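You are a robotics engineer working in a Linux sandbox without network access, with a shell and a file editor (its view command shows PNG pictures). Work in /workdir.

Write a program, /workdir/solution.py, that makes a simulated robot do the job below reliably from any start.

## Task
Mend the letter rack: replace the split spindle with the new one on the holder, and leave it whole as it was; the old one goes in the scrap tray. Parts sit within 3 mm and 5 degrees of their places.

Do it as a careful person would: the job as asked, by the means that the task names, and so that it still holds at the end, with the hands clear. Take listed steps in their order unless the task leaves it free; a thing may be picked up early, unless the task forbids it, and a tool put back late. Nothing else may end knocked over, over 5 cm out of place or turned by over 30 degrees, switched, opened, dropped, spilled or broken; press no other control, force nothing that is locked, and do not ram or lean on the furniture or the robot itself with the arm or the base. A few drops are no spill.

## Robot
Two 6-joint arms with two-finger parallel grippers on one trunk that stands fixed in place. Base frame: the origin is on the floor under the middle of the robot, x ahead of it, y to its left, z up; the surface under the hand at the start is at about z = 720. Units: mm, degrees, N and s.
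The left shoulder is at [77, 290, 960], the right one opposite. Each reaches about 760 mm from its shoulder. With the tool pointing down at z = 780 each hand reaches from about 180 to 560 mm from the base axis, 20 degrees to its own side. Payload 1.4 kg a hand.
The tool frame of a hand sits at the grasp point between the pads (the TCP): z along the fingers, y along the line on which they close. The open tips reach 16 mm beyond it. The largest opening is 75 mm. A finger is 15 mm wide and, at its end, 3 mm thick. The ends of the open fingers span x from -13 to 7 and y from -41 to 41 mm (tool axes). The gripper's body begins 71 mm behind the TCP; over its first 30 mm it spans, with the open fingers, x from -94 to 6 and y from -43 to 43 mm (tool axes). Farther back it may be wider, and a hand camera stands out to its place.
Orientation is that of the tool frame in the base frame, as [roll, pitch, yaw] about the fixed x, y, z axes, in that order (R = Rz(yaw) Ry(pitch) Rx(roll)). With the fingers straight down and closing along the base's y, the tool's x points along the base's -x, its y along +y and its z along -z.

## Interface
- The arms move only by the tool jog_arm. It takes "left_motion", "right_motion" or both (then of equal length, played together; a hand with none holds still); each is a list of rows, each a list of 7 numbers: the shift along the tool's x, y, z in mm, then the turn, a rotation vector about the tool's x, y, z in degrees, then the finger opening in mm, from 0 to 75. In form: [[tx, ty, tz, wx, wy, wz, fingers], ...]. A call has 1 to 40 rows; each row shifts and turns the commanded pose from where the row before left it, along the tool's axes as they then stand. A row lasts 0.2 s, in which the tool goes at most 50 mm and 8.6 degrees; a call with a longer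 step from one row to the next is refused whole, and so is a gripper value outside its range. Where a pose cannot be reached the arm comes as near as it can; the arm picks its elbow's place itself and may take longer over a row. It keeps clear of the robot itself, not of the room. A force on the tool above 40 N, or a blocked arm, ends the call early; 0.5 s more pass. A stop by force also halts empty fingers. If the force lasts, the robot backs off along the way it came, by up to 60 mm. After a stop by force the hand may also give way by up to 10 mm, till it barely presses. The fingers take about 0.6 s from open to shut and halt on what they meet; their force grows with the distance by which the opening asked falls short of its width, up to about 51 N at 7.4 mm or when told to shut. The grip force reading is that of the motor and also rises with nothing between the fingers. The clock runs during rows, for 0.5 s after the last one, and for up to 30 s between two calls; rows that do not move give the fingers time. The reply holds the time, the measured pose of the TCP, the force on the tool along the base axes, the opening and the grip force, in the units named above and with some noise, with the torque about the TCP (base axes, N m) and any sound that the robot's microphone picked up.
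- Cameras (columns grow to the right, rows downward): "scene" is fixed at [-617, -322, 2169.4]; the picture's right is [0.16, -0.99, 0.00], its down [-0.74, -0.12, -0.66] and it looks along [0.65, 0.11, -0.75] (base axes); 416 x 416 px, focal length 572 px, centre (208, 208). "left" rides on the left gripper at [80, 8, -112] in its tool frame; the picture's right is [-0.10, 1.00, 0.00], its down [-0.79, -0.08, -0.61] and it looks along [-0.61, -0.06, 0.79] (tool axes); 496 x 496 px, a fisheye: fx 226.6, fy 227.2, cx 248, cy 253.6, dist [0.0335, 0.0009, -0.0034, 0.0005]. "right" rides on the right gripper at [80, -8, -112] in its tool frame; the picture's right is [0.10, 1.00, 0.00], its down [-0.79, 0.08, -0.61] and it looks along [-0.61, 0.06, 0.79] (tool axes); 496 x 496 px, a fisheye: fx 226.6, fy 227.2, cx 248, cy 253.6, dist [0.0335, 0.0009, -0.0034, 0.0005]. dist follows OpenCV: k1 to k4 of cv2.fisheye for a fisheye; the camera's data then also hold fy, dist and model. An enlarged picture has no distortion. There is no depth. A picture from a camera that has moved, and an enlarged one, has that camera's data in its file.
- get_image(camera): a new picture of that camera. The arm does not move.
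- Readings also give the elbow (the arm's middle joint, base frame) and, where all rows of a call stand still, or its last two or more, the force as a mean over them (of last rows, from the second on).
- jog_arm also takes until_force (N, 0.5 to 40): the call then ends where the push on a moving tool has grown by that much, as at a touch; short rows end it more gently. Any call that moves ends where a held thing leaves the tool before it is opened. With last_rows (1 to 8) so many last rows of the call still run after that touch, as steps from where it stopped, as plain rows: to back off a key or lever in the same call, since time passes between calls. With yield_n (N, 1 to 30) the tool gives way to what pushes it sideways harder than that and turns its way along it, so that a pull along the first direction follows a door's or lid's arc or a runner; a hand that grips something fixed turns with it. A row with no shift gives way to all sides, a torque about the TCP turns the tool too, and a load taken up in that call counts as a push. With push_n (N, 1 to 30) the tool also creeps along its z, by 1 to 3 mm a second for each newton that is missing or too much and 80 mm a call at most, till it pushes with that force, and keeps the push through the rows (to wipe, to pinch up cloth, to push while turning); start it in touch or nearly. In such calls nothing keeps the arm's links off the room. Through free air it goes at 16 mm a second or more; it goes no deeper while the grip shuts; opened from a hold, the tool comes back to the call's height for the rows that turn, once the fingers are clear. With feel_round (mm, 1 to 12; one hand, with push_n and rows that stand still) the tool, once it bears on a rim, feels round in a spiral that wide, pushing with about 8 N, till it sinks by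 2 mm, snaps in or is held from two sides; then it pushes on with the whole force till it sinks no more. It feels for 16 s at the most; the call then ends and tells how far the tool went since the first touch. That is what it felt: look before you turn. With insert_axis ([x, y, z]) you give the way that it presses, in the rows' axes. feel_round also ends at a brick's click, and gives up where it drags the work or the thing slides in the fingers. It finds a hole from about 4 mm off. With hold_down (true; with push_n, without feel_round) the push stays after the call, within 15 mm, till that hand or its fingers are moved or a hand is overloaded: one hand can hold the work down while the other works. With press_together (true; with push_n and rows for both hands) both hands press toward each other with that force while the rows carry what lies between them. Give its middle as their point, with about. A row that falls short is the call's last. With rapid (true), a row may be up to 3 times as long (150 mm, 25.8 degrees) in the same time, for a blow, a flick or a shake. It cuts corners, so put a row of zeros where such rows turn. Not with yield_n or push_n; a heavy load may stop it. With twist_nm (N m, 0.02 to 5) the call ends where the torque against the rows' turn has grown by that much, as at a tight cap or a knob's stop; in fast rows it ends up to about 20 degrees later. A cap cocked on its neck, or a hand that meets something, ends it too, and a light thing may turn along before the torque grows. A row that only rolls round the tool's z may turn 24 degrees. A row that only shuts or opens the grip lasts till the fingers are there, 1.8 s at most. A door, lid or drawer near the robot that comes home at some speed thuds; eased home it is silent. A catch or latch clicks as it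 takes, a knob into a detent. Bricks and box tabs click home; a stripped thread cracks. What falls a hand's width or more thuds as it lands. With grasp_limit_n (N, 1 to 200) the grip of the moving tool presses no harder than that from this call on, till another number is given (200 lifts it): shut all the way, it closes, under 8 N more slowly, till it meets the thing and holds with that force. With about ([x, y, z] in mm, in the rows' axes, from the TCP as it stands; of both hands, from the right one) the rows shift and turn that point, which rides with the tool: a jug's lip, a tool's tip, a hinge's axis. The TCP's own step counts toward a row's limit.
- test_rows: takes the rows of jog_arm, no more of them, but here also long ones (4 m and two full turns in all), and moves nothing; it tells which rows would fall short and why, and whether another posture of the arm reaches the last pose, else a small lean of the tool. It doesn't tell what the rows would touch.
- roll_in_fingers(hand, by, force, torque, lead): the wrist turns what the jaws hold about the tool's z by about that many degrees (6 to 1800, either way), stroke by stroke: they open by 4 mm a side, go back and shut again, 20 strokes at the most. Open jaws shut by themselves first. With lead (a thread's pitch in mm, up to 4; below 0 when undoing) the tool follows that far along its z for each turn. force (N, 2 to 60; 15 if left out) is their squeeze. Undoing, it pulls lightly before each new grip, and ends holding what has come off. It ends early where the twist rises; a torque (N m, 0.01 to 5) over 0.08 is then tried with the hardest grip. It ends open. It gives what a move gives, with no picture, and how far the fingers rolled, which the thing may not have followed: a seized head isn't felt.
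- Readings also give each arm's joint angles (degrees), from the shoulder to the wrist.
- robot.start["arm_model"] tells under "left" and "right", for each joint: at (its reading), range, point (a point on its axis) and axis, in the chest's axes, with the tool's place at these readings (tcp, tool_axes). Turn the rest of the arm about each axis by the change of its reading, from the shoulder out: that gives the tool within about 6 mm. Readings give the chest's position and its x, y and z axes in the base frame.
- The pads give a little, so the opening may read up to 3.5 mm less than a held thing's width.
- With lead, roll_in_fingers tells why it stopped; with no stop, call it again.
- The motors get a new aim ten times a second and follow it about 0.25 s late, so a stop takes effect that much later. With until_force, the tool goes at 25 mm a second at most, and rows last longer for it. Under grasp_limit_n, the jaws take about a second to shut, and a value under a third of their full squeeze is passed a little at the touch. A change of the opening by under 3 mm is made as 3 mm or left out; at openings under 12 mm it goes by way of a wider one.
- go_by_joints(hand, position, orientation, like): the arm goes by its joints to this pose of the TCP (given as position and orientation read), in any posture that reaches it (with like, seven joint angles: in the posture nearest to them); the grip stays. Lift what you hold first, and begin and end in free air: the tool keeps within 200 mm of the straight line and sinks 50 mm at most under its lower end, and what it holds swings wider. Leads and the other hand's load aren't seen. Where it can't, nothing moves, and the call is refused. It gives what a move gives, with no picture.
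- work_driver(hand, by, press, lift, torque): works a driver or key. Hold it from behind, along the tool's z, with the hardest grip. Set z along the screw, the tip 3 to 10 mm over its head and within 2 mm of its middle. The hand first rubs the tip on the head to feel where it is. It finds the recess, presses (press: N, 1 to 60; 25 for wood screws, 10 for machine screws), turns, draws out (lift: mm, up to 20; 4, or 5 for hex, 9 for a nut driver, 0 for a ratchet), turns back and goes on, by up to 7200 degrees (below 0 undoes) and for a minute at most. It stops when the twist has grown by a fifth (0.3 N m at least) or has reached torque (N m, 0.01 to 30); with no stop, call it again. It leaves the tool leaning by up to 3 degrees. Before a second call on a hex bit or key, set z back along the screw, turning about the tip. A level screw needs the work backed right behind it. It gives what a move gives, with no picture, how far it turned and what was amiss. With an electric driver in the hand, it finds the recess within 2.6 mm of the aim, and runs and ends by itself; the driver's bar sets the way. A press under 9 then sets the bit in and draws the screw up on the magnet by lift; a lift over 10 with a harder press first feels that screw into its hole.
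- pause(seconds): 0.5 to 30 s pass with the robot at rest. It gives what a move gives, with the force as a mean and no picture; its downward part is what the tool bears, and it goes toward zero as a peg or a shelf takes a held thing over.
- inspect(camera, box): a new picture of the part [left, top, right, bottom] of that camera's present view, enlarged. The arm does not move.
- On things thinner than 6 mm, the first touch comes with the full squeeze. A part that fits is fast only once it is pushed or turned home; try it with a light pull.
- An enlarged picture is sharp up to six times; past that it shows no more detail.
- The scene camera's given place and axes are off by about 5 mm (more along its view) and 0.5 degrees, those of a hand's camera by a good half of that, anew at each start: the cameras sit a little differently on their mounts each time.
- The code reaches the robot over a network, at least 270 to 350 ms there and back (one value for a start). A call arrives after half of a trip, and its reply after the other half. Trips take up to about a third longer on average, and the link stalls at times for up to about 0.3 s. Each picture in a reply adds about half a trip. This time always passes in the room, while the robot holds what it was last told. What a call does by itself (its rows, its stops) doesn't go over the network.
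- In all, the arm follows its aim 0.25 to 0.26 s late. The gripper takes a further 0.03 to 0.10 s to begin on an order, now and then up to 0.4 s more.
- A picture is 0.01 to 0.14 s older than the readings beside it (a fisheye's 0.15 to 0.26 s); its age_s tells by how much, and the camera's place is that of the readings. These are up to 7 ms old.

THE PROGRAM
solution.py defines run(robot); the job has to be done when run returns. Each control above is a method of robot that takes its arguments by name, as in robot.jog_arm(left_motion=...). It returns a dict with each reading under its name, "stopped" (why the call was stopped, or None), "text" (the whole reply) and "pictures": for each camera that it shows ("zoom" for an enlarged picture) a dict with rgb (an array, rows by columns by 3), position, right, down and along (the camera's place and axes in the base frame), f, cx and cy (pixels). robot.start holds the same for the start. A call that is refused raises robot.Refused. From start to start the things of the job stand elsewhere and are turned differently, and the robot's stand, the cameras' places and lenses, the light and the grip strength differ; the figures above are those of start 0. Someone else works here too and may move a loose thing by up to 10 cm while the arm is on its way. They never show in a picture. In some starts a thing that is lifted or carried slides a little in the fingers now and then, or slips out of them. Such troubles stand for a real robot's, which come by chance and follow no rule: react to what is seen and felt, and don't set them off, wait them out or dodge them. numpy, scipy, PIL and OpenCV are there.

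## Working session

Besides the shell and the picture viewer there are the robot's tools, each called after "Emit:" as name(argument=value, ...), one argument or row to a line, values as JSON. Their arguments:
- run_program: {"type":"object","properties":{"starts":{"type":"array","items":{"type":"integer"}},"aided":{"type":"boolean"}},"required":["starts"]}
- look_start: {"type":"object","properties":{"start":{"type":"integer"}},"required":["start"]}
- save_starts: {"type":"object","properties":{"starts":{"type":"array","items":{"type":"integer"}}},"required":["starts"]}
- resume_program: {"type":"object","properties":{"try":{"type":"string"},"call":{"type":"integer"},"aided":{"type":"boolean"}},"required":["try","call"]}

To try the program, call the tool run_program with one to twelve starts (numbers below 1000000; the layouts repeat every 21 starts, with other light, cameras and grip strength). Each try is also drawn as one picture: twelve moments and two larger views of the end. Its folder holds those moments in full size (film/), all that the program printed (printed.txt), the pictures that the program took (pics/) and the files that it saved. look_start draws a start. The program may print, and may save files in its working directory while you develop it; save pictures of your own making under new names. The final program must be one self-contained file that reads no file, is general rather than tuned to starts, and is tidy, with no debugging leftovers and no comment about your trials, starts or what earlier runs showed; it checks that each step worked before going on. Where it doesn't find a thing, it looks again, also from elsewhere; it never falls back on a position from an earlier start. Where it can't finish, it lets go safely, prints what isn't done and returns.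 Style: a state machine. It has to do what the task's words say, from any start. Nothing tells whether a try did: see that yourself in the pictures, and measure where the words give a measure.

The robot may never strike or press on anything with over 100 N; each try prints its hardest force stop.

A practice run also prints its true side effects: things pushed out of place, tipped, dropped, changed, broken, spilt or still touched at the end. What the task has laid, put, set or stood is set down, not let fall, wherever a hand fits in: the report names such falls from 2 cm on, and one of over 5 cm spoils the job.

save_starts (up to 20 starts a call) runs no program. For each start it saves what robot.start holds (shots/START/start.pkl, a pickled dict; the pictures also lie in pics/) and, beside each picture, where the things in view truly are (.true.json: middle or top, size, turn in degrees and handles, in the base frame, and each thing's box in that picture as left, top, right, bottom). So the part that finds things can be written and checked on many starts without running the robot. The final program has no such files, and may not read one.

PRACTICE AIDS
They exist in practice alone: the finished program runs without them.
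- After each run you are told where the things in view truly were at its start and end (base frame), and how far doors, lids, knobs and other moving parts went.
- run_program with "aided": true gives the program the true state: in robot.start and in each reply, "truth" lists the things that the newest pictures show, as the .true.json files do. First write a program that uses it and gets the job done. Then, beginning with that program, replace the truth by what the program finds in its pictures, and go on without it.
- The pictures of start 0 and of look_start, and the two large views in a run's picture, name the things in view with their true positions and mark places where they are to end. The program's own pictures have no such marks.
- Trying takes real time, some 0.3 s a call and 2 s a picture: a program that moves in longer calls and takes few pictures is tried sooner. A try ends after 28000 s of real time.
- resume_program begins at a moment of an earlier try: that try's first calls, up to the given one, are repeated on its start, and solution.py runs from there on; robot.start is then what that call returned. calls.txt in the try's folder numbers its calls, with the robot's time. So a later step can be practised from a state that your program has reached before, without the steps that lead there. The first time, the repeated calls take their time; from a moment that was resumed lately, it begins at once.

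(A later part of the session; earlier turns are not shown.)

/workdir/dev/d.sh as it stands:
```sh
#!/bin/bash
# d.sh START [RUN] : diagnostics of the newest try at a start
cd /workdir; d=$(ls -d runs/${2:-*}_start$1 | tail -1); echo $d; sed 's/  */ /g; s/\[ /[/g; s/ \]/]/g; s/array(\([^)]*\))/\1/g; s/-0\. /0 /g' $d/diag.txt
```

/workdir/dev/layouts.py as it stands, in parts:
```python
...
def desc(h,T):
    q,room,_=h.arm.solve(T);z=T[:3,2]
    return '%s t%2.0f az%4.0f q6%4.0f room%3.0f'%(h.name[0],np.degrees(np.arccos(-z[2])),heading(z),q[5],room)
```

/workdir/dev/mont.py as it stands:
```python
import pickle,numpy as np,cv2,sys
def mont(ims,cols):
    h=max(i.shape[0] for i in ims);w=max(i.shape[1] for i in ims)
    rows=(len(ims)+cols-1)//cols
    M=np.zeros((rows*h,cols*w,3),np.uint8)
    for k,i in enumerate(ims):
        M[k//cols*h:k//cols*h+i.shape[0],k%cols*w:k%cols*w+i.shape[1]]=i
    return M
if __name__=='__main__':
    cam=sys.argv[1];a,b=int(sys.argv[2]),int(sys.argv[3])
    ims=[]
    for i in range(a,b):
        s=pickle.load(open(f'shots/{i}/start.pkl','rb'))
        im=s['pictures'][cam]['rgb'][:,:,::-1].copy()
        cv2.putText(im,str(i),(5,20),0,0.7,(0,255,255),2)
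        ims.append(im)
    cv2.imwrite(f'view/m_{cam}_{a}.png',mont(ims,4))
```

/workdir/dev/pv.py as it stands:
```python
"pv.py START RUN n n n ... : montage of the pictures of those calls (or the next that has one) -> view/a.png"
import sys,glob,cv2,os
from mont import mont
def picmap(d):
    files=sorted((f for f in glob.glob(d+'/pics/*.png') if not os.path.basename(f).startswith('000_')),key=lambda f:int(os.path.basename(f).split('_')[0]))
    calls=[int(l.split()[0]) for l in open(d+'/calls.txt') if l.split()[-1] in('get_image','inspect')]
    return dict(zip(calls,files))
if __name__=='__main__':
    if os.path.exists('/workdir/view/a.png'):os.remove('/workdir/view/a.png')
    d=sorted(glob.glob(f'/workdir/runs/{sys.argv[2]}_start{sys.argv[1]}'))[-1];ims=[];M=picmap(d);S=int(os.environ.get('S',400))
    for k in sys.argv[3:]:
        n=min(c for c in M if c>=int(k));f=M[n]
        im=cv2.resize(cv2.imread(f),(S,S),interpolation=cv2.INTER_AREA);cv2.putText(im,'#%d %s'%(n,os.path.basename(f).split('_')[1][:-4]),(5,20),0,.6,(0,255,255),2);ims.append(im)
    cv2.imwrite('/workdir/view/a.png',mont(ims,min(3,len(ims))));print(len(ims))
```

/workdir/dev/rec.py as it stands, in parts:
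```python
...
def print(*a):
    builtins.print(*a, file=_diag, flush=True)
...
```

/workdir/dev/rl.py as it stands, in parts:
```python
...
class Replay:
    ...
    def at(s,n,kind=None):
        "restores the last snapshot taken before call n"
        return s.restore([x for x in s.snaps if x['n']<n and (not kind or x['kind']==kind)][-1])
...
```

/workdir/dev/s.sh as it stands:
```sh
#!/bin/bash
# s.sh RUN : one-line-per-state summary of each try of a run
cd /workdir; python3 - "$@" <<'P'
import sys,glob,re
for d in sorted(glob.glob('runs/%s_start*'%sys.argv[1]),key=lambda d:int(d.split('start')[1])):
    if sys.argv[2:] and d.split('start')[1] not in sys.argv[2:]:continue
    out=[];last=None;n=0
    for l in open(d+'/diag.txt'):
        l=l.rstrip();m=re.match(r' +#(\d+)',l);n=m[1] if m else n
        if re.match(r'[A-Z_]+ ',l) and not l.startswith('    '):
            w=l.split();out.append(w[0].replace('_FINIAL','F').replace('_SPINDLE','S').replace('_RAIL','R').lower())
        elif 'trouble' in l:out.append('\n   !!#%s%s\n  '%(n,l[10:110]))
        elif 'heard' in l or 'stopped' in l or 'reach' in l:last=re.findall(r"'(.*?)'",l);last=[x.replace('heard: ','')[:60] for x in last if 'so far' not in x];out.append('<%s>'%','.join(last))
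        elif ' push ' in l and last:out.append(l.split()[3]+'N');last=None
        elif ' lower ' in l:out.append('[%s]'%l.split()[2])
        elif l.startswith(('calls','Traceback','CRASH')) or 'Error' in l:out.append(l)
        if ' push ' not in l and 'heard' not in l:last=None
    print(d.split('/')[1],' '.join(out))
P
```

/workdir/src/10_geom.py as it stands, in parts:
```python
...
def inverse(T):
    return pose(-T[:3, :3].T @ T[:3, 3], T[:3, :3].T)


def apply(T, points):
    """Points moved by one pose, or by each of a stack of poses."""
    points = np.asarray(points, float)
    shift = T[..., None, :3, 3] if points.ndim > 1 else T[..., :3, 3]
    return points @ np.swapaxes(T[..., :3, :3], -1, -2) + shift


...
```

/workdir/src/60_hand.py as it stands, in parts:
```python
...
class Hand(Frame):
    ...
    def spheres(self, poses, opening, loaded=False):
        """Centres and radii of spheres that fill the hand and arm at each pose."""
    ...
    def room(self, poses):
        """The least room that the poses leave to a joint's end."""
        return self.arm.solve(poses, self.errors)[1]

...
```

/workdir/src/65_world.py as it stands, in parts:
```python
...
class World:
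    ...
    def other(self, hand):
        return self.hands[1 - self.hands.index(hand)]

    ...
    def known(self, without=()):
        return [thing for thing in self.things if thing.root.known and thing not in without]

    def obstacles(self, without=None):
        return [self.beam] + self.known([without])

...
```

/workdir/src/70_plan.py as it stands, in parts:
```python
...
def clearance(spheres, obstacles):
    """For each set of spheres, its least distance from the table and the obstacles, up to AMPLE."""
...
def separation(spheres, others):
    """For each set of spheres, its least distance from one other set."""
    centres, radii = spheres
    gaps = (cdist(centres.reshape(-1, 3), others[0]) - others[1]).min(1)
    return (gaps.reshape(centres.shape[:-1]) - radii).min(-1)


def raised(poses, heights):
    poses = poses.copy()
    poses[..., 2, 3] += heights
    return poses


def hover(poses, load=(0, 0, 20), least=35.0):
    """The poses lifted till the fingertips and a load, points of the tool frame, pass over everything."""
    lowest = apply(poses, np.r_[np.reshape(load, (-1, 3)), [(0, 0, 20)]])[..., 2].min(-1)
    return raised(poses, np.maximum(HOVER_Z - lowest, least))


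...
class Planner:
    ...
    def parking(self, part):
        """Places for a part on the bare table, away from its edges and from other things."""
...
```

```bash
cd /workdir; cat src/90_job.py; cat dev/rec.py; cat dev/rl.py
```

```text
# ----------------------------------------------------------------------------
# The job, as a state machine
# ----------------------------------------------------------------------------

State = enum.Enum("State", "SURVEY PULL_FINIAL LIFT_RAIL PARK SCRAP FIT_SPINDLE FIT_RAIL FIT_FINIAL CHECK CLEAR")

MOST_STEPS = 50
MOST_FAILURES = 4
SEATED = 2.5
NUDGES = [(0, 0), (0, 0), (0, 1.5), (0, -1.5), (1.5, 0), (-1.5, 0)]


class Job:
    def __init__(self, robot):
        self.world = World(robot)
        self.planner = Planner(self.world)
        self.motion = Motion(self.world, self.planner)
        self.checked = False

    def run(self):
        failures = 0
        for _ in range(MOST_STEPS):
            state, part = self.due()
            if state is State.CLEAR or failures > MOST_FAILURES:
                break
            print(state.name, part.name if part else "")
            try:
                getattr(self, state.name.lower())(part)
                failures = 0 if state not in (State.SURVEY, State.PARK) else failures
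            except (Trouble, self.world.robot.Refused) as trouble:
                print("  trouble:", trouble)
                failures += (not isinstance(trouble, Moved)) + 2 * (state is State.SURVEY)
                self.back_off()
            self.planner.doubt = 0.5 * failures
        self.clear()

    def due(self):
        """The state that the things' places call for, and the part that it deals with."""
        world = self.world
        on = [finial for finial in world.finials if finial.parent is world.rack]
        off = sorted(set(world.finials) - set(on), key=lambda finial: (not finial.hand, finial.point[1]))
        if world.new.parent is not world.rack and on:
            state, part = State.PULL_FINIAL, on[0]
        elif world.new.parent is not world.rack and world.rail.parent is world.rack:
            state, part = State.LIFT_RAIL, world.rail
        elif world.split.parent is not world.tray:
            state, part = State.SCRAP, world.split
        elif world.new.parent is not world.rack:
            state, part = State.FIT_SPINDLE, world.new
        elif world.rail.parent is not world.rack:
            state, part = State.FIT_RAIL, world.rail
        elif off:
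            state, part = State.FIT_FINIAL, off[0]
        else:
            state, part = State.CLEAR if self.checked else State.CHECK, None
        for hand in world.hands:
            if hand.held and (hand.held is not part or not world.complete):
                return State.PARK, hand.held
        return (state, part) if world.complete else (State.SURVEY, None)

    # The states

    def survey(self, _):
        first = not self.world.rack.known
        for count, lookout in enumerate(LOOKOUTS):
            for hand in self.world.hands:
                self.motion.travel(hand, hand.lookout(*lookout))
                self.motion.fingers(hand, 0)
            self.world.survey()
            if count >= first and self.world.complete:
                return
        raise Trouble("not found: " + ", ".join(thing.name for thing in self.world.things if not thing.known))

    def pull_finial(self, finial):
        """One hand holds the rack down while the other pulls ever harder, till the finial comes off."""
        world, motion = self.world, self.motion
        plan = self.planner.pull(finial)
        if plan is None:
            raise Trouble("the hands cannot both reach the rack")
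        hand, grasp, place, hold = plan
        helper = world.other(hand)
        motion.go_home(hand)
        self.approach(helper, world.rack, hold, 0, 12)
        if abs(motion.lower(helper, helper, world.rack.world @ hold)) > 4:
            raise Trouble("the fingertips missed the rail")
        holding, most_press = helper.read, helper.arm.strength(helper.read, -1)
        self.approach(hand, finial, grasp, finial.opening, 22)
        self.grip(hand, finial, grasp)
        seat, pulling, heard = finial.world, hand.read, len(world.sounds)
        for force in np.arange(4, hand.arm.strength(pulling, 1), 1.5):
            motion.push(helper, holding, fingertip(helper.world), -min(leverage(place) * force + 2, most_press) * UP)
            motion.push(hand, pulling, PADS, force * UP)
            if world.sounds[heard:] or finial.point[2] > seat[2, 3] + 10:
                break
        motion.ease(hand)
        if not world.sounds[heard:] and finial.point[2] < seat[2, 3] + 7:
            raise Trouble("the finial does not come off")
        self.draw_out(hand, seat, finial.depth + 8)
        motion.ease(helper)
        motion.straight(helper, raised(helper.world, 12))
        self.confirm(hand, [], apply(finial.world, finial.cloud))

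    def lift_rail(self, rail):
        self.fetch(rail, self.planner.seating(rail))

    def park(self, part):
        height, _ = self.deliver(part, self.planner.parking(part))
        if height > 8:
            raise Trouble(f"the {part.name} does not reach the table")
        self.release(part, None)

    def scrap(self, split):
        world = self.world
        places = self.planner.scrapping()
        hand = self.fetch(split, places)
        if self.deliver(split, places)[0] > 8:
            raise Trouble("the split spindle does not reach the tray's floor")
        self.motion.ease(hand)
        hand.let_go().known = False
        self.motion.fingers(hand, split.opening)
        self.motion.straight(hand, hover(hand.world))
        world.recover(hand, world.picture(hand), split, around(world.tray.point))
        if split.parent is not world.tray:
            raise Trouble("the split spindle is not to be seen in the tray")

    def fit_spindle(self, spindle):
        self.insert(spindle)
        self.release(spindle, self.world.rack)

    def fit_rail(self, rail):
        self.insert(rail)
        self.release(rail, self.world.rack)

    def fit_finial(self, finial):
        """Sets a finial on its post, and presses ever harder till it clicks."""
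        heard = len(self.world.sounds)
        hand = self.insert(finial)
        touch = hand.read
        for force in np.arange(6, hand.arm.strength(touch, -1), 2):
            self.motion.push(hand, touch, PADS, -force * UP)
            if any("snap" in sound or "click" in sound for sound in self.world.sounds[heard:]):
                break
        else:
            raise Trouble("the finial does not click on")
        self.release(finial, self.world.rack)

    def check(self, _):
        self.checked = True

    def clear(self):
        for hand in self.world.hands:
            self.motion.go_home(hand)

    # Their steps

    def back_off(self):
        """Stops pushing, and lets go of what has not come out of its seat."""
        for hand in sorted(self.world.hands, key=lambda hand: not hand.held):
            self.motion.ease(hand)
            if hand.held and hand.held.origin:
                part = hand.let_go()
                part.sit(*part.origin)
                self.motion.fingers(hand, part.opening)

    def confirm(self, hand, things, points=None):
        """Looks, and makes sure that the things are where they are taken to be."""
        fit = self.world.look(hand, things, points)
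        for thing in things:
            if max(fit.share(thing), fit.share(*self.world.group(thing.root))) < DOUBTFUL:
                thing.root.known = thing is hand.held
                raise Trouble(f"the {thing.name} is not to be seen where it was")

    def approach(self, hand, thing, local, opening, height):
        """Brings an empty hand to some height above a pose on a thing, looking on the way."""
        planned = thing.world @ local
        self.motion.travel(hand, hover(planned))
        self.motion.fingers(hand, opening)
        self.confirm(hand, [thing])
        if effort(planned, thing.world @ local) > 0.7:
            raise Moved(f"the {thing.root.name} has moved")
        self.motion.straight(hand, raised(thing.world @ local, height))
        self.confirm(hand, [thing], apply(thing.world @ local, [PADS]))
        if effort(planned, thing.world @ local) > 0.7:
            raise Moved(f"the {thing.root.name} has moved")
        self.motion.settle(hand, hand, thing.world @ local, level=False)

    def grip(self, hand, part, grasp):
        self.motion.straight(hand, raised(part.world @ grasp, 2))
        self.motion.settle(hand, hand, part.world @ grasp)
        self.motion.fingers(hand, 0)
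        if not LEAST_GAP < hand.gap < part.opening - 6:
            self.motion.fingers(hand, part.opening)
            raise Trouble(f"the fingers missed the {part.name}")
        part.origin = part.parent, part.local
        hand.hold(part)

    def draw_out(self, hand, start, height):
        self.motion.lift(hand, start, height)
        hand.held.origin = None

    def fetch(self, part, places):
        """Takes a part, unless a hand holds it already, so that it can be brought to one of the places."""
        if part.hand:
            return part.hand
        hand, grasp = self.planner.transfer(part, places)
        self.motion.go_home(self.world.other(hand))
        self.approach(hand, part, grasp, part.opening, 22)
        host, start = part.parent, part.world
        self.grip(hand, part, grasp)
        self.draw_out(hand, start, part.depth + 6 if host else 6)
        self.confirm(hand, [host] if host else [], apply(part.world, part.cloud))
        return hand

    def deliver(self, part, places):
        """Brings the held part to the best of some places, till it touches. Returns its height, and the place."""
        hand, motion = part.hand, self.motion
        grasp = inverse(part.world) @ hand.world
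        placing = self.planner.place(hand, part, grasp, places)
        if placing is None:
            if places.host:
                self.park(part)
            raise Trouble(f"the {part.name} cannot be brought to its place as it is held")
        planned = placing[1]
        place = Frame(planned)
        place.ride_on(places.host)
        things = [part, places.host] if places.host else []
        motion.travel(hand, hover(hand.carrying(planned), hand.load))
        self.confirm(hand, things)
        if effort(planned @ grasp, hand.carrying(place.world)) > 0.7:
            raise Moved(f"the {part.name} or its place has moved")
        motion.straight(hand, hand.carrying(raised(place.world, part.depth + 12)))
        self.confirm(hand, things, apply(part.world, part.cloud))
        motion.settle(hand, part, place.world, level=False)
        return motion.lower(hand, part, place.world), place

    def insert(self, part):
        """Brings a part into its seat. If it catches, lifts it, looks again and tries a little to the side."""
        world, motion = self.world, self.motion
        hand = self.fetch(part, self.planner.seating(part))
        height, place = self.deliver(part, self.planner.seating(part))
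        for nudge in NUDGES:
            if height > SEATED:
                motion.push(hand, hand.read, PADS, -4 * UP)
                motion.ease(hand)
                height = motion.lower(hand, part, place.world)
            if abs(height) <= SEATED:
                return hand
            motion.lift(hand, place.world, max(height, 0) + 5)
            self.confirm(hand, [part, world.rack], apply(part.world, part.cloud))
            goal = shifted(place.world, world.rack.world[:3, :2] @ nudge)
            motion.settle(hand, part, goal, level=False)
            height = motion.lower(hand, part, goal)
        raise Trouble(f"the {part.name} stops {height:.0f} mm from its seat")

    def release(self, part, host):
        """Lets go of a part that rests in its seat or on the table, and sees that it stays there."""
        hand = part.hand
        self.motion.ease(hand)
        hand.let_go()
        if host:
            part.sit(host, self.world.seats[part])
        else:
            rest = min((rest for rest, _ in part.rests), key=lambda rest: abs(lean(rest) - lean(part.world)))
            turn = turn_onto(part.world[:3, :3] @ rest[2, :3], UP)
            part.sit(None, pose([*part.point[:2], TABLE_Z + rest[2, 3]], turn @ part.world[:3, :3]))
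        self.motion.fingers(hand, part.opening)
        self.motion.straight(hand, raised(hand.world, 35))
        self.confirm(hand, [part], apply(part.world, part.cloud))


def run(robot):
    Job(robot).run()




# ---- dev: recorder and diagnostics
import pickle, time, traceback
np.set_printoptions(precision=1, suppress=True, linewidth=200)
import builtins, sys
_diag = open('diag.txt', 'w') if 'OFFLINE' not in globals() else sys.stdout
def print(*a):
    builtins.print(*a, file=_diag, flush=True)
class Recorder:
    def __init__(s, robot):
        s._r = robot; s.start = robot.start; s.Refused = robot.Refused; s.log = []
    def __getattr__(s, name):
        def call(**kw):
            r = getattr(s._r, name)(**kw)
            s.log.append((name, kw, {**r, 'pictures': {c: {k: v for k, v in p.items() if k != 'rgb'} for c, p in r.get('pictures', {}).items()}}))
            extra = [l for l in r['text'].split('\n') if not l.startswith(('left_', 'right_', 'clock', 'chest', 'left joints', 'right joints', 'stops so far'))]
            if extra and name == 'jog_arm': print('    #%d' % len(s.log), extra)
            return r
        return call
def _wrap(cls, name, after):
    old = getattr(cls, name)
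    def new(self, *a, **k):
        ctx = after(self, *a, **k); next(ctx)
        r = old(self, *a, **k)
        try: ctx.send(r)
        except StopIteration: pass
        return r
    setattr(cls, name, new)
def _n(w): return '#%d' % len(w.robot.log)
def _desc(h, T):
    q, room, _ = h.arm.solve(T); z = T[:3, 2]
    return '%s t%.0f az%.0f q6 %.0f room%.0f' % (h.name[0], np.degrees(np.arccos(min(1, -z[2]))), heading(z), q[5], room)
_snaps = []
def _snap(w, kind, *args):
    frames = w.things + [h.grip for h in w.hands]
    ref = lambda x: ('thing', w.things.index(x)) if isinstance(x, Thing) else ('hand', w.hands.index(x)) if isinstance(x, Hand) else [ref(y) for y in x] if isinstance(x, list) else x
    _snaps.append(dict(n=len(w.robot.log), kind=kind, args=[ref(a) for a in args], bare=np.packbits(w.table.bare),
        things=[(frames.index(t.parent) if t.parent else None, t.local, t.known) for t in w.things],
        hands=[dict(errors=h.errors, mount=h.mount.local, grip=h.grip.local, calibrated=h.calibrated, command=h.command, opening=h.opening) for h in w.hands]))
def _state(name):
    def f(j, part):
        _snap(j.world, name, part); yield
    return f
for _s in State:
    if _s.name != 'CLEAR': _wrap(Job, _s.name.lower(), _state(_s.name))
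def _recover(w, hand, view, thing, area):
    _snap(w, 'recover', hand, thing, area); yield
_wrap(World, 'recover', _recover)
def _look(w, hand, wanted, points=None, reach=8):
    _snap(w, 'look', hand, wanted, points)
    p = hand.point; g = hand.grip.local; P = {t: t.point for t in w.things}
    f = yield
    out = ' '.join('%s%.1f' % (t.name[:3], f.share(t)) + ('(%.0f)' % norm(t.point - P[t]) if t.parent is None and norm(t.point - P[t]) > 2.5 else '') for t in w.things if f.support(t)[1] > 10)
    if hand.held: out += ' held %d/%d' % f.support(hand.held) + ' grip %s %s' % (hand.grip.local[:3, 3] - PADS, rotvec(hand.grip.local))
    print('    %s look %s%s d%s e%s' % (_n(w), hand.name[0], '' if points is None else 'z', hand.point - p, hand.errors), out)
_wrap(World, 'look', _look)
def _locate(w, hand, view, thing, *a):
    f = yield
    print('    %s locate %s %s' % (_n(w), hand.name[0], thing.name), f and ('%.2f' % f.share(*w.group(thing)), int(f.support(*w.group(thing))[0]), thing.point, round(heading(thing.world[:3, 0])), round(lean(thing.world))))
_wrap(World, 'locate', _locate)
def _survey(w):
    _snap(w, 'survey')
    yield
    print('    %s survey' % _n(w), [(t.name[:4], *t.point[:2].round().tolist(), round(heading(t.world[:3, 0]))) for t in w.things[:4] if t.known], [h.errors for h in w.hands])
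_wrap(World, 'survey', _survey)
def _travel(m, hand, goal):
    yield
    print('    %s travel' % _n(m.world), _desc(hand, goal), goal[:3, 3].round(), 'off', hand.point - goal[:3, 3])
_wrap(Motion, 'travel', _travel)
def _settle(m, hand, frame, goal, level=True):
    n = len(m.world.robot.log)
    yield
    print('    %s settle %d' % (_n(m.world), len(m.world.robot.log) - n), frame.point - goal[:3, 3], rotvec(frame.world @ inverse(goal)))
_wrap(Motion, 'settle', _settle)
_trace = []
def _steer(m, hand, frame, goal, rise=None):
    yield
    _trace.append('%.0f:%.1f/%.1f/%.0f' % (frame.point[2] - goal[2, 3], norm((frame.point - goal[:3, 3])[:2]), turn_between(goal, frame.world), hand.lag))
_wrap(Motion, 'steer', _steer)
def _guided(tag):
    def f(m, hand, *a):
        del _trace[:]
        r = yield
        print('    %s %s' % (_n(m.world), tag), r and '%.1f' % r, 'gap', hand.gap, ' '.join(_trace))
    return f
_wrap(Motion, 'lower', _guided('lower')); _wrap(Motion, 'lift', _guided('lift'))
def _push(m, hand, touch, point, force):
    yield
    if force[2]: print('    %s push %s %.0f moved' % (_n(m.world), hand.name[0], force[2]), hand.read[:3, 3] - touch[:3, 3], 'F', np.array(m.world.robot.log[-1][2][hand.name + '_wrist_force']), hand.gap)
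_wrap(Motion, 'push', _push)
def _run(robot): Job(robot).run()
def run(robot):
    rec = Recorder(robot); t0 = time.process_time()
    try: _run(rec)
    except Exception: print(traceback.format_exc()); builtins.print('CRASH')
    finally:
        print('calls', len(rec.log), 'cpu %.0f' % (time.process_time() - t0), 'clock', max([r.get('clock', 0) for _, _, r in rec.log] + [0]))
        if 'OFFLINE' not in globals(): pickle.dump((robot.start, rec.log, _snaps), open('log.pkl', 'wb'))
from lib import *
from pv import picmap
import types
def rundir(start,run='*'): return sorted(glob.glob(f'/workdir/runs/{run}_start{start}'))[-1]
class Replay:
    "serves logged pictures; a close-up that was not taken is cut from the last wide picture"
    def __init__(s,start,run='*'):
        d=rundir(start,run);s.start,s.L,s.snaps=pickle.load(open(d+'/log.pkl','rb'));s.M=picmap(d);s.n=0;s.Refused=KeyError;s.wide={};s.fake=0;s.views=[]
        s.W=World(s)
    def reply(s,n):
        r=dict(s.L[n-1][2]);r['pictures']={c:{**p,'rgb':cv2.imread(s.M[n])[:,:,::-1].copy()} for c,p in r['pictures'].items()};return r
    def get_image(s,camera):
        n=next(k for k in range(s.n+1,len(s.L)+1) if s.L[k-1][0]=='get_image' and s.L[k-1][1]['camera']==camera)
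        s.wide[camera]=n;return s.reply(n)
    def inspect(s,camera,box):
        n=s.wide[camera];best=None
        for k in range(n+1,len(s.L)+1):
            if s.L[k-1][0] not in('get_image','inspect'):break
            if s.L[k-1][0]=='inspect' and s.L[k-1][1]['camera']==camera:
                e=np.abs(np.array(s.L[k-1][1]['box'])-box).max()
                if e<0.2*(box[2]-box[0]) and (not best or e<best[0]):best=(e,k)
        if best:return s.reply(best[1])
        s.fake+=1;r=s.reply(n);p=r['pictures'][camera];v=View(p,Frame(picture_pose(p)));N=496
        c=v.rays(np.array([[(box[0]+box[2])/2,(box[1]+box[3])/2]],float))[0];R=turn_onto(v.camera.world[:3,2],c)@v.camera.world[:3,:3]
        f=N/2/np.tan((box[2]-box[0])/2/p['f']);g=grid(range(N),range(N))[:,::-1]
        px=v.pixels(v.camera.point+np.c_[(g-N/2+.5)/f,np.ones(len(g))]@R.T*100).reshape(N,N,2).astype(np.float32)
        z=dict(position=p['position'],right=p['right'],down=p['down'],along=p['along'],f=f,cx=N/2,cy=N/2)
        # same axes as the wide picture, shifted centre
        A=v.camera.world[:3,:3];cc=A.T@c;cc=cc[:2]/cc[2];f2=f*(A.T@c)[2]**1.5;z.update(f=f2,cx=N/2-cc[0]*f2,cy=N/2-cc[1]*f2)
        px=v.pixels(v.camera.point+np.c_[(g+.5-[z['cx'],z['cy']])/f2,np.ones(len(g))]@A.T*100).reshape(N,N,2).astype(np.float32)
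        z['rgb']=cv2.remap(p['rgb'],px[...,0],px[...,1],cv2.INTER_CUBIC);r['pictures']={'zoom':z};return r
    def restore(s,sn):
        W=s.W;s.n=sn['n'];frames=W.things+[h.grip for h in W.hands]
        for h,d in zip(W.hands,sn['hands']):
            h.errors,h.mount.local,h.grip.local,h.calibrated,h.command,h.opening=[d[k] for k in('errors','mount','grip','calibrated','command','opening')];h.held=None
            k=next((k for k in range(s.n,0,-1) if h.name+'_position' in s.L[k-1][2]),0);h.take(s.L[k-1][2] if k else s.start)
        for k in range(1,s.n+1):
            if s.L[k-1][0]=='get_image':s.wide[s.L[k-1][1]['camera']]=k
        for t,(p,l,k) in zip(W.things,sn['things']):
            t.parent=None if p is None else frames[p];t.local=l;t.known=k;t.hand=None
            if p is not None and p>=len(W.things):t.hand=W.hands[p-len(W.things)];t.hand.held=t
        W.table.bare=np.unpackbits(sn['bare'])[:W.table.bare.size].reshape(W.table.bare.shape)
        de=lambda a:(W.things if a[0]=='thing' else W.hands)[a[1]] if isinstance(a,tuple) and isinstance(a[0],str) else [de(b) for b in a] if isinstance(a,list) else a
        return [de(a) for a in sn['args']]
    def at(s,n,kind=None):
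        "restores the last snapshot taken before call n"
        return s.restore([x for x in s.snaps if x['n']<n and (not kind or x['kind']==kind)][-1])
    def last_view(s,hand):
        return View(s.reply(s.wide[hand.name])['pictures'][hand.name],hand.camera)
def shares(W,f): return ' '.join('%s %d/%d'%(t.name[:3],*f.support(t)) for t in W.things if f.support(t)[1]>3)
```

```bash
cd /workdir; bash dev/s.sh 021 4 5 18; cat dev/lib.py; cat dev/layouts.py; cat dev/t_hold.py
```

```text
021_start4 pullf [-0.9] <pop> 8N park [-0.7] pullf [-0.1] <pop> 7N park [-1.0] liftr park 
   !!#192 the rail cannot be brought to its place as it is held
   park 
   !!#192 the rail cannot be brought to its place as it is held
   park 
   !!#192 the rail cannot be brought to its place as it is held
   park 
   !!#192 the rail cannot be brought to its place as it is held
   park 
   !!#192 the rail cannot be brought to its place as it is held
   calls 204 cpu 32 clock 286.3
021_start5 pullf [0.2] 
   !!#42 the finial is not to be seen where it was
   pullf [0.0] <pop> 8N park [-0.1] pullf [-0.3] <pop> -15N park 
   !!#180 the finial cannot be brought to its place as it is held
   park 
   !!#180 the finial cannot be brought to its place as it is held
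   park 
   !!#180 the finial cannot be brought to its place as it is held
   park 
   !!#180 the finial cannot be brought to its place as it is held
   park 
   !!#180 the finial cannot be brought to its place as it is held
   calls 195 cpu 43 clock 313.6
021_start18 pullf 
   !!#20 the rack is not to be seen where it was
   pullf [-1.5] <stopped in row 4 (right hand): the arm was blocked; the comm> 
   !!#69 stopped in row 4 (right hand): the arm was blocked; the commanded pose is now the measured one
   pullf [4.1] 
   !!#89 the fingertips missed the rail
   pullf [3.6] <pop> 16N park [-0.8] pullf [-0.1] <pop> 10N park [0.5] liftr park 
   !!#269 the rail cannot be brought to its place as it is held
   park 
   !!#269 the rail cannot be brought to its place as it is held
   park 
   !!#269 the rail cannot be brought to its place as it is held
   park 
   !!#269 the rail cannot be brought to its place as it is held
   park 
   !!#269 the rail cannot be brought to its place as it is held
   calls 281 cpu 58 clock 456.0
import glob,pickle,json,sys,os
_src=''.join(open(f).read() for f in sorted(glob.glob('/workdir/src/*.py')))
open('/tmp/all_src.py','w').write(_src)
exec(compile(_src,'/tmp/all_src.py','exec'))
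np.set_printoptions(precision=2,suppress=True,linewidth=170)
from mont import mont
def flat_pose(p,yaw):return pose(p,rot([0,0,yaw]))
def readpose(r,h): return pose(r[h+'_position'],Rotation.from_euler('xyz',r[h+'_orientation'],degrees=True).as_matrix())
def things(i):
    th={}
    for c in ['scene','left','right']:
        for t in json.load(open(f'/workdir/shots/{i}/pics/000_{c}.true.json'))['things']:
            th[(t['name'],tuple(t.get('centre',t.get('top'))))]=t
    return list(th.values())
def start(i): return pickle.load(open(f'/workdir/shots/{i}/start.pkl','rb'))
def true_bodies(th):
    g=lambda n:[t for t in th if t['name']==n]
    t=g('split spindle')[0];fs=[np.array(f['centre']) for f in g('ball finial')]
    rack=Body('rack',rack_solids(),flat_pose([*t['centre'][:2],720],t['yaw']))
    B=[rack,Body('rail',rail_solids(),pose([0,0,RAIL_FOOT]),rack)]
    for x in (-1,0,1):B.append(Body('sp%d'%x,[Turned(SPINDLE,PALE if x else GREY)],pose([x*PITCH,0,SPINDLE_FOOT]),rack))
    for x in (-1,1):B.append(Body('fin%d'%x,[Turned(FINIAL,PALE)],pose([x*POST_X,0,FINIAL_FOOT]),rack))
    if g('holder'):
        t=g('holder')[0];h=Body('holder',holder_solids(),flat_pose([*t['centre'][:2],720],t['yaw']))
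        B+=[h,Body('new',[Turned(SPINDLE,PALE)],pose([0,0,HOLDER_FOOT]),h)]
    if g('scrap tray'):
        t=g('scrap tray')[0];B.append(Body('tray',tray_solids(),flat_pose([*t['centre'][:2],720],t['yaw'])))
    if g('letter rack leaflet'):
        t=g('letter rack leaflet')[0];B.append(Body('leaflet',leaflet_solids(),flat_pose([*t['centre'][:2],720],t['yaw'])))
    return {b.name:b for b in B}
def overlay(view,edges,z=1,found=True):
    im=cv2.resize(np.uint8(np.clip(view.rgb,0,255))[:,:,::-1],None,fx=z,fy=z,interpolation=cv2.INTER_CUBIC).copy()
    for e in edges:
        if e.view is not view:continue
        px=view.pixels(apply(e.body.world,e.points));ag=e.agreeing()
        for p,a,c,w in zip(px,ag,e.clear,e.weight):
            q=np.round((p+.5)*z-.5).astype(int)
            if 0<=q[0]<im.shape[1] and 0<=q[1]<im.shape[0]:
                im[q[1]:q[1]+(z>1)+1,q[0]:q[0]+(z>1)+1]=(0,255,0) if a else ((255,0,255) if c else (255,200,0))
    return im
from lib import *
import types
LEAF={1:(783,-2,-87),2:(693,300,-46),3:(734,293,-35),4:(718,254,-41),6:(853,-79,-92),7:(797,-19,-89),11:(637,332,-45),16:(791,32,-87),17:(829,-200,-125),18:(917,-75,-88),20:(840,256,-92)}
def true_world(i):
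    th=[]
    for j in (i%21,i%21+21):
        if j<40:th+=things(j)
    W=World(types.SimpleNamespace(start=start(i)))
    def put(b,n,d=None):
        t=[t for t in th if t['name']==n]
        x,y,a=(*t[0]['centre'][:2],t[0]['yaw']) if t else d
        b.sit(None,flat_pose([x,y,720],a))
    put(W.rack,'split spindle');put(W.holder,'holder');put(W.tray,'scrap tray',(696,-19,51));put(W.leaflet,'letter rack leaflet',LEAF.get(i%21))
    return W
def desc(h,T):
    q,room,_=h.arm.solve(T);z=T[:3,2]
    return '%s t%2.0f az%4.0f q6%4.0f room%3.0f'%(h.name[0],np.degrees(np.arccos(-z[2])),heading(z),q[5],room)
from layouts import *
# best pull capacity available per layout
for i in range(21):
    W=true_world(i);P=Planner(W);out='%2d'%i
    for f in W.finials:
        p=P.pull(f)
        if p:
            h=p[0];o=W.other(h);T=f.world@p[1];H=W.rack.world@p[3]
            out+=' | %s S%2.0f x%3.0f %s S%2.0f cap%2.0f'%(desc(h,T),h.arm.strength(T,1),p[2],desc(o,H),o.arm.strength(H,-1),(o.arm.strength(H,-1)-1)/leverage(p[2]))
        else: out+=' none'
    print(out)
```

```bash
cd /workdir; bash dev/d.sh 4 021 | grep -n -v -E "push|settle" | cut -c1-220 | tail -42
```

```text
40: #62 travel l t24 az-120 q6 95 room23 [301. 1. 879.] off [0.2 -1.4 -1.3]
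41: #63 look l d[-1.9 -1.1 0.1] e[0.2 0.4 0. 2.9 -0.2 0.5] rac0.8 hol0.3 new0.1 rai0.4 fin0.7 spl0.5 spi0.8 held 21/25 grip [0.2 0.3 -0.4] [0 -0.5 0.]
42: #66 look lz d[1.9 0.3 0.2] e[-0.1 0.5 0 2.7 -0.3 0.6] rac0.7 hol0.3 tra0.6 new0.3 rai0.3 fin0.8 spl0.6 spi0.6 spi0.8 held 63/75 grip [0.2 0.4 -0.3] [0 -0.5 0.]
44: #82 lower -0.7 gap 19.2 24:0.7/0.5/2 22:0.8/0.4/3 18:1.9/0.2/2 15:1.9/0.0/1 12:1.2/0.1/1 9:0.4/0.0/0 7:0.6/0.0/0 5:1.0/0.2/1 4:2.1/0.3/2 1:0.9/0.3/3 -0:0.6/0.4/3 -0:0.6/0.4/6 -1:1.3/0.6/8 -0:2.2/0.4/10
45: #87 look lz d[0. 0. -0.6] e[-0.1 0.5 0. 2.6 -0.3 0.7] rac0.7 hol0.2 tra0.6 new0.4 rai0.5 fin1.0 spl0.6 spi0.6 spi0.7
46:PULL_FINIAL finial
47: #89 travel r t30 az0 q6 -5 room22 [300. -320. 1060.] off [0 0.8 -0.4]
48: #91 travel l t34 az-90 q6 44 room9 [429. -125. 872.] off [1.5 2.5 3.7]
49: #93 look l d[0.8 3.8 -1.] e[-0.3 0.4 0.2 3.1 0.1 0.5] rac0.9 hol0.2 new0.4 rai0.7 fin0.4
50: #96 look lz d[0.2 -0.5 -0.9] e[-0.2 0.4 0.2 2.9 0.5 0.1] rac0.9 hol0.3 new0.5 rai1.0 fin0.8 spl0.3
52: #105 lower -0.1 gap 0.0 12:0.4/0.6/3 6:0.4/0.4/-0 5:0.8/0.2/2 2:1.3/0.4/1 1:0.3/0.2/2 0:1.0/0.5/4 0:2.0/1.0/7 -0:0.5/0.3/9
53: #106 travel r t12 az133 q6 55 room12 [466. -173. 875.] off [0.9 -2.7 1.5]
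54: #108 look r d[-4. -3.4 -0.7] e[-0.1 -0.2 0.5 0.7 0.9 -2.1] rac0.5 rai0.5 fin0.7 fin0.6
55: #111 look rz d[3.2 2.4 1.6] e[0.2 -0.7 0.7 -0.6 0.8 -3.6] rac1.0(5) rai0.8 fin0.8
63: #129 ['heard: pop']
65: #132 lift None gap 19.5 17:3.2/0.9/-2 21:0.1/0.8/-2
66: #136 look rz d[-0.1 1.8 -0.6] e[0.4 -0.6 0.7 -0.7 0.6 -3.6] rac1.0 rai0.9 fin0.9 held 105/114 grip [-0.3 0.3 -0.6] [0 0.2 0.]
67:PARK finial
68: #138 travel r t12 az106 q6 72 room8 [525. -249. 880.] off [-0.5 1.4 1.3]
69: #139 look r d[0.2 0.3 1.2] e[0.4 -0.7 0.7 -0.6 0.6 -3.2] rac0.8 hol0.4 fin0.9 held 33/34 grip [-0.2 0.2 -0.3] [0. -0.3 0.]
70: #142 look rz d[-0.7 -0.1 -0.7] e[0.4 -0.6 0.7 -0.5 0.5 -3.] rac0.9 rai0.8 fin0.8 held 92/108 grip [-0.2 0.3 -0.4] [0.1 -0.5 0.]
72: #158 lower -1.0 gap 19.5 22:1.3/0.2/1 20:1.0/0.3/2 18:0.2/0.2/2 16:0.8/0.3/3 12:2.0/0.1/1 9:1.5/0.1/1 7:0.2/0.1/1 4:0.2/0.1/1 2:1.2/0.2/1 0:1.4/0.3/2 -1:1.1/0.3/3 -1:1.3/0.6/6 -0:0.2/0.0/8
73: #163 look rz d[0.2 -0.9 -1.1] e[0.2 -0.4 0.7 -0.6 0.4 -2.9] rac0.9 rai0.8 fin0.9
74:LIFT_RAIL rail
75: #165 travel l t30 az0 q6 -5 room22 [300. 320. 1060.] off [2.5 -2.7 -0.1]
76: #167 travel r t0 az0 q6 66 room25 [422. -118. 875.] off [0.2 1.1 -1.]
77: #169 look r d[-2.7 -2.3 1.2] e[0.2 -0.9 1.1 -0.2 0.8 -3.2] rac0.8 hol0.3 new0.0 rai0.9 fin0.4 fin0.6
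78: #172 look rz d[1.2 -0.1 -0.4] e[0.1 -1.1 1.5 -0.9 0.7 -3.] rac1.0 hol0.5 new0.3 rai0.9 fin0.2 fin0.5 spl0.8
81: #190 lift None gap 19.2 0:1.2/0.2/-2 1:1.5/0.3/-5 5:0.9/0.5/-5 8:0.5/0.5/-5 12:0.3/0.2/-5 16:0.2/0.1/-5 19:0.1/0.2/-5 23:0.9/0.1/-4 28:0.5/0.1/-3 31:0.2/0.1/-3
82: #192 look rz d[0.8 -0.3 -0.9] e[0. -0.9 1.5 -1. 0.7 -3.2] rac0.9 hol0.5 new0.2 rai0.9 fin0.1 held 143/164 grip [0.5 0.7 -0.2] [0.1 0.8 -0.1]
83:PARK rail
84: trouble: the rail cannot be brought to its place as it is held
85:PARK rail
86: trouble: the rail cannot be brought to its place as it is held
87:PARK rail
88: trouble: the rail cannot be brought to its place as it is held
89:PARK rail
90: trouble: the rail cannot be brought to its place as it is held
91:PARK rail
92: trouble: the rail cannot be brought to its place as it is held
93: #204 travel r t30 az0 q6 -5 room22 [300. -320. 1060.] off [1.4 -0.5 -1.7]
94:calls 204 cpu 32 clock 286.3
```

```bash
cd /workdir/dev; cat > t_park.py <<'E'
from rl import *
from layouts import desc
for st,n in ((4,194),(5,182),(18,271)):
    R=Replay(st,'021');part,=R.at(n,'PARK');W=R.W;P=Planner(W);h=part.hand
    pl=P.parking(part);g=inverse(part.world)@h.world;poses=pl.poses@g
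    print(st,part.name,desc(h,h.world),h.point,'places',len(poses),'room ok',(h.room(poses)>5).sum(),'hover ok',((h.room(poses)>5)&(h.room(hover(poses,h.load))>3)).sum())
    o=W.other(h);print(' other',desc(o,o.world),o.point)
    ok=(h.room(poses)>5)&(h.room(hover(poses,h.load))>3);poses=poses[ok]
    if len(poses):
        st_=np.array([poses,raised(poses,15),hover(poses,h.load)]);sp=h.spheres(st_,part.opening)
        print(' gaps',np.sort(clearance(sp,W.obstacles(part)).min(0))[::-1][:5],'sep',np.sort(separation(sp,o.spheres(o.world,o.gap)).min(0))[::-1][:5])
    spots=np.unique(pl.poses[:,:2,3].round(),axis=0);print(' spots',len(spots),spots[::max(1,len(spots)//12)].tolist())
    im=cv2.cvtColor(W.table.bare*200,cv2.COLOR_GRAY2BGR);im=cv2.resize(im,None,fx=4,fy=4,interpolation=cv2.INTER_NEAREST)
    px=lambda p:(int((p[1]+650)*.4),int((p[0]-120)*.4))
    for t in W.known():
        for s in t.solids: cv2.polylines(im,[cv2.convexHull(np.array([px(p) for p in apply(t.world,s.cloud)]))],True,(0,0,255))
    for p in spots:cv2.circle(im,px(p),2,(0,160,0),-1)
    cv2.circle(im,px(h.point),5,(255,0,0),2)
    ims=globals().get('ims',[])+[im[::-1,::-1]]
cv2.imwrite('../view/a.png',np.hstack(ims))
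E
python3 t_park.py
```

```text
4 rail r t 0 az  29 q6  66 room 28 [ 426.3  -117.68  845.51] places 1842 room ok 68 hover ok 50
 other l t30 az  -0 q6  -5 room 22 [ 302.27  318.13 1059.53]
 gaps [0.9 0.9 0.9 0.9 0.9] sep [519.49 451.44 282.06 262.45 245.79]
 spots 281 [[200.0, 25.0], [225.0, 75.0], [250.0, 325.0], [300.0, 325.0], [350.0, 375.0], [400.0, 475.0], [450.0, 450.0], [500.0, 125.0], [525.0, 500.0], [575.0, -75.0], [600.0, -75.0], [650.0, -350.0], [675.0, -150.0]]
5 finial l t32 az   4 q6 -98 room 20 [379.27   6.63 856.79] places 9360 room ok 962 hover ok 860
 other r t34 az  91 q6 -12 room 30 [416.42 -17.15 833.23]
 gaps [-21.17 -21.17 -21.17 -21.17 -21.17] sep [384.99 375.43 347.14 330.08 323.21]
 spots 390 [[200.0, -500.0], [225.0, -225.0], [250.0, 25.0], [300.0, -375.0], [325.0, -175.0], [375.0, -425.0], [425.0, -450.0], [450.0, 275.0], [500.0, 25.0], [525.0, 325.0], [575.0, 0.0], [625.0, 275.0], [675.0, 375.0]]
18 rail l t 0 az-180 q6 -75 room 24 [474.83 166.85 846.53] places 2646 room ok 220 hover ok 179
 other r t30 az  -0 q6  -5 room 21 [ 300.29 -319.96 1061.67]
 gaps [0.5 0.5 0.5 0.5 0.5] sep [630.47 627.47 625.14 622.79 619.85]
 spots 368 [[375.0, -475.0], [400.0, -325.0], [400.0, 425.0], [425.0, 400.0], [450.0, 500.0], [500.0, -400.0], [525.0, -300.0], [550.0, -225.0], [575.0, -25.0], [600.0, 175.0], [625.0, 200.0], [650.0, 250.0], [675.0, 325.0]]
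```

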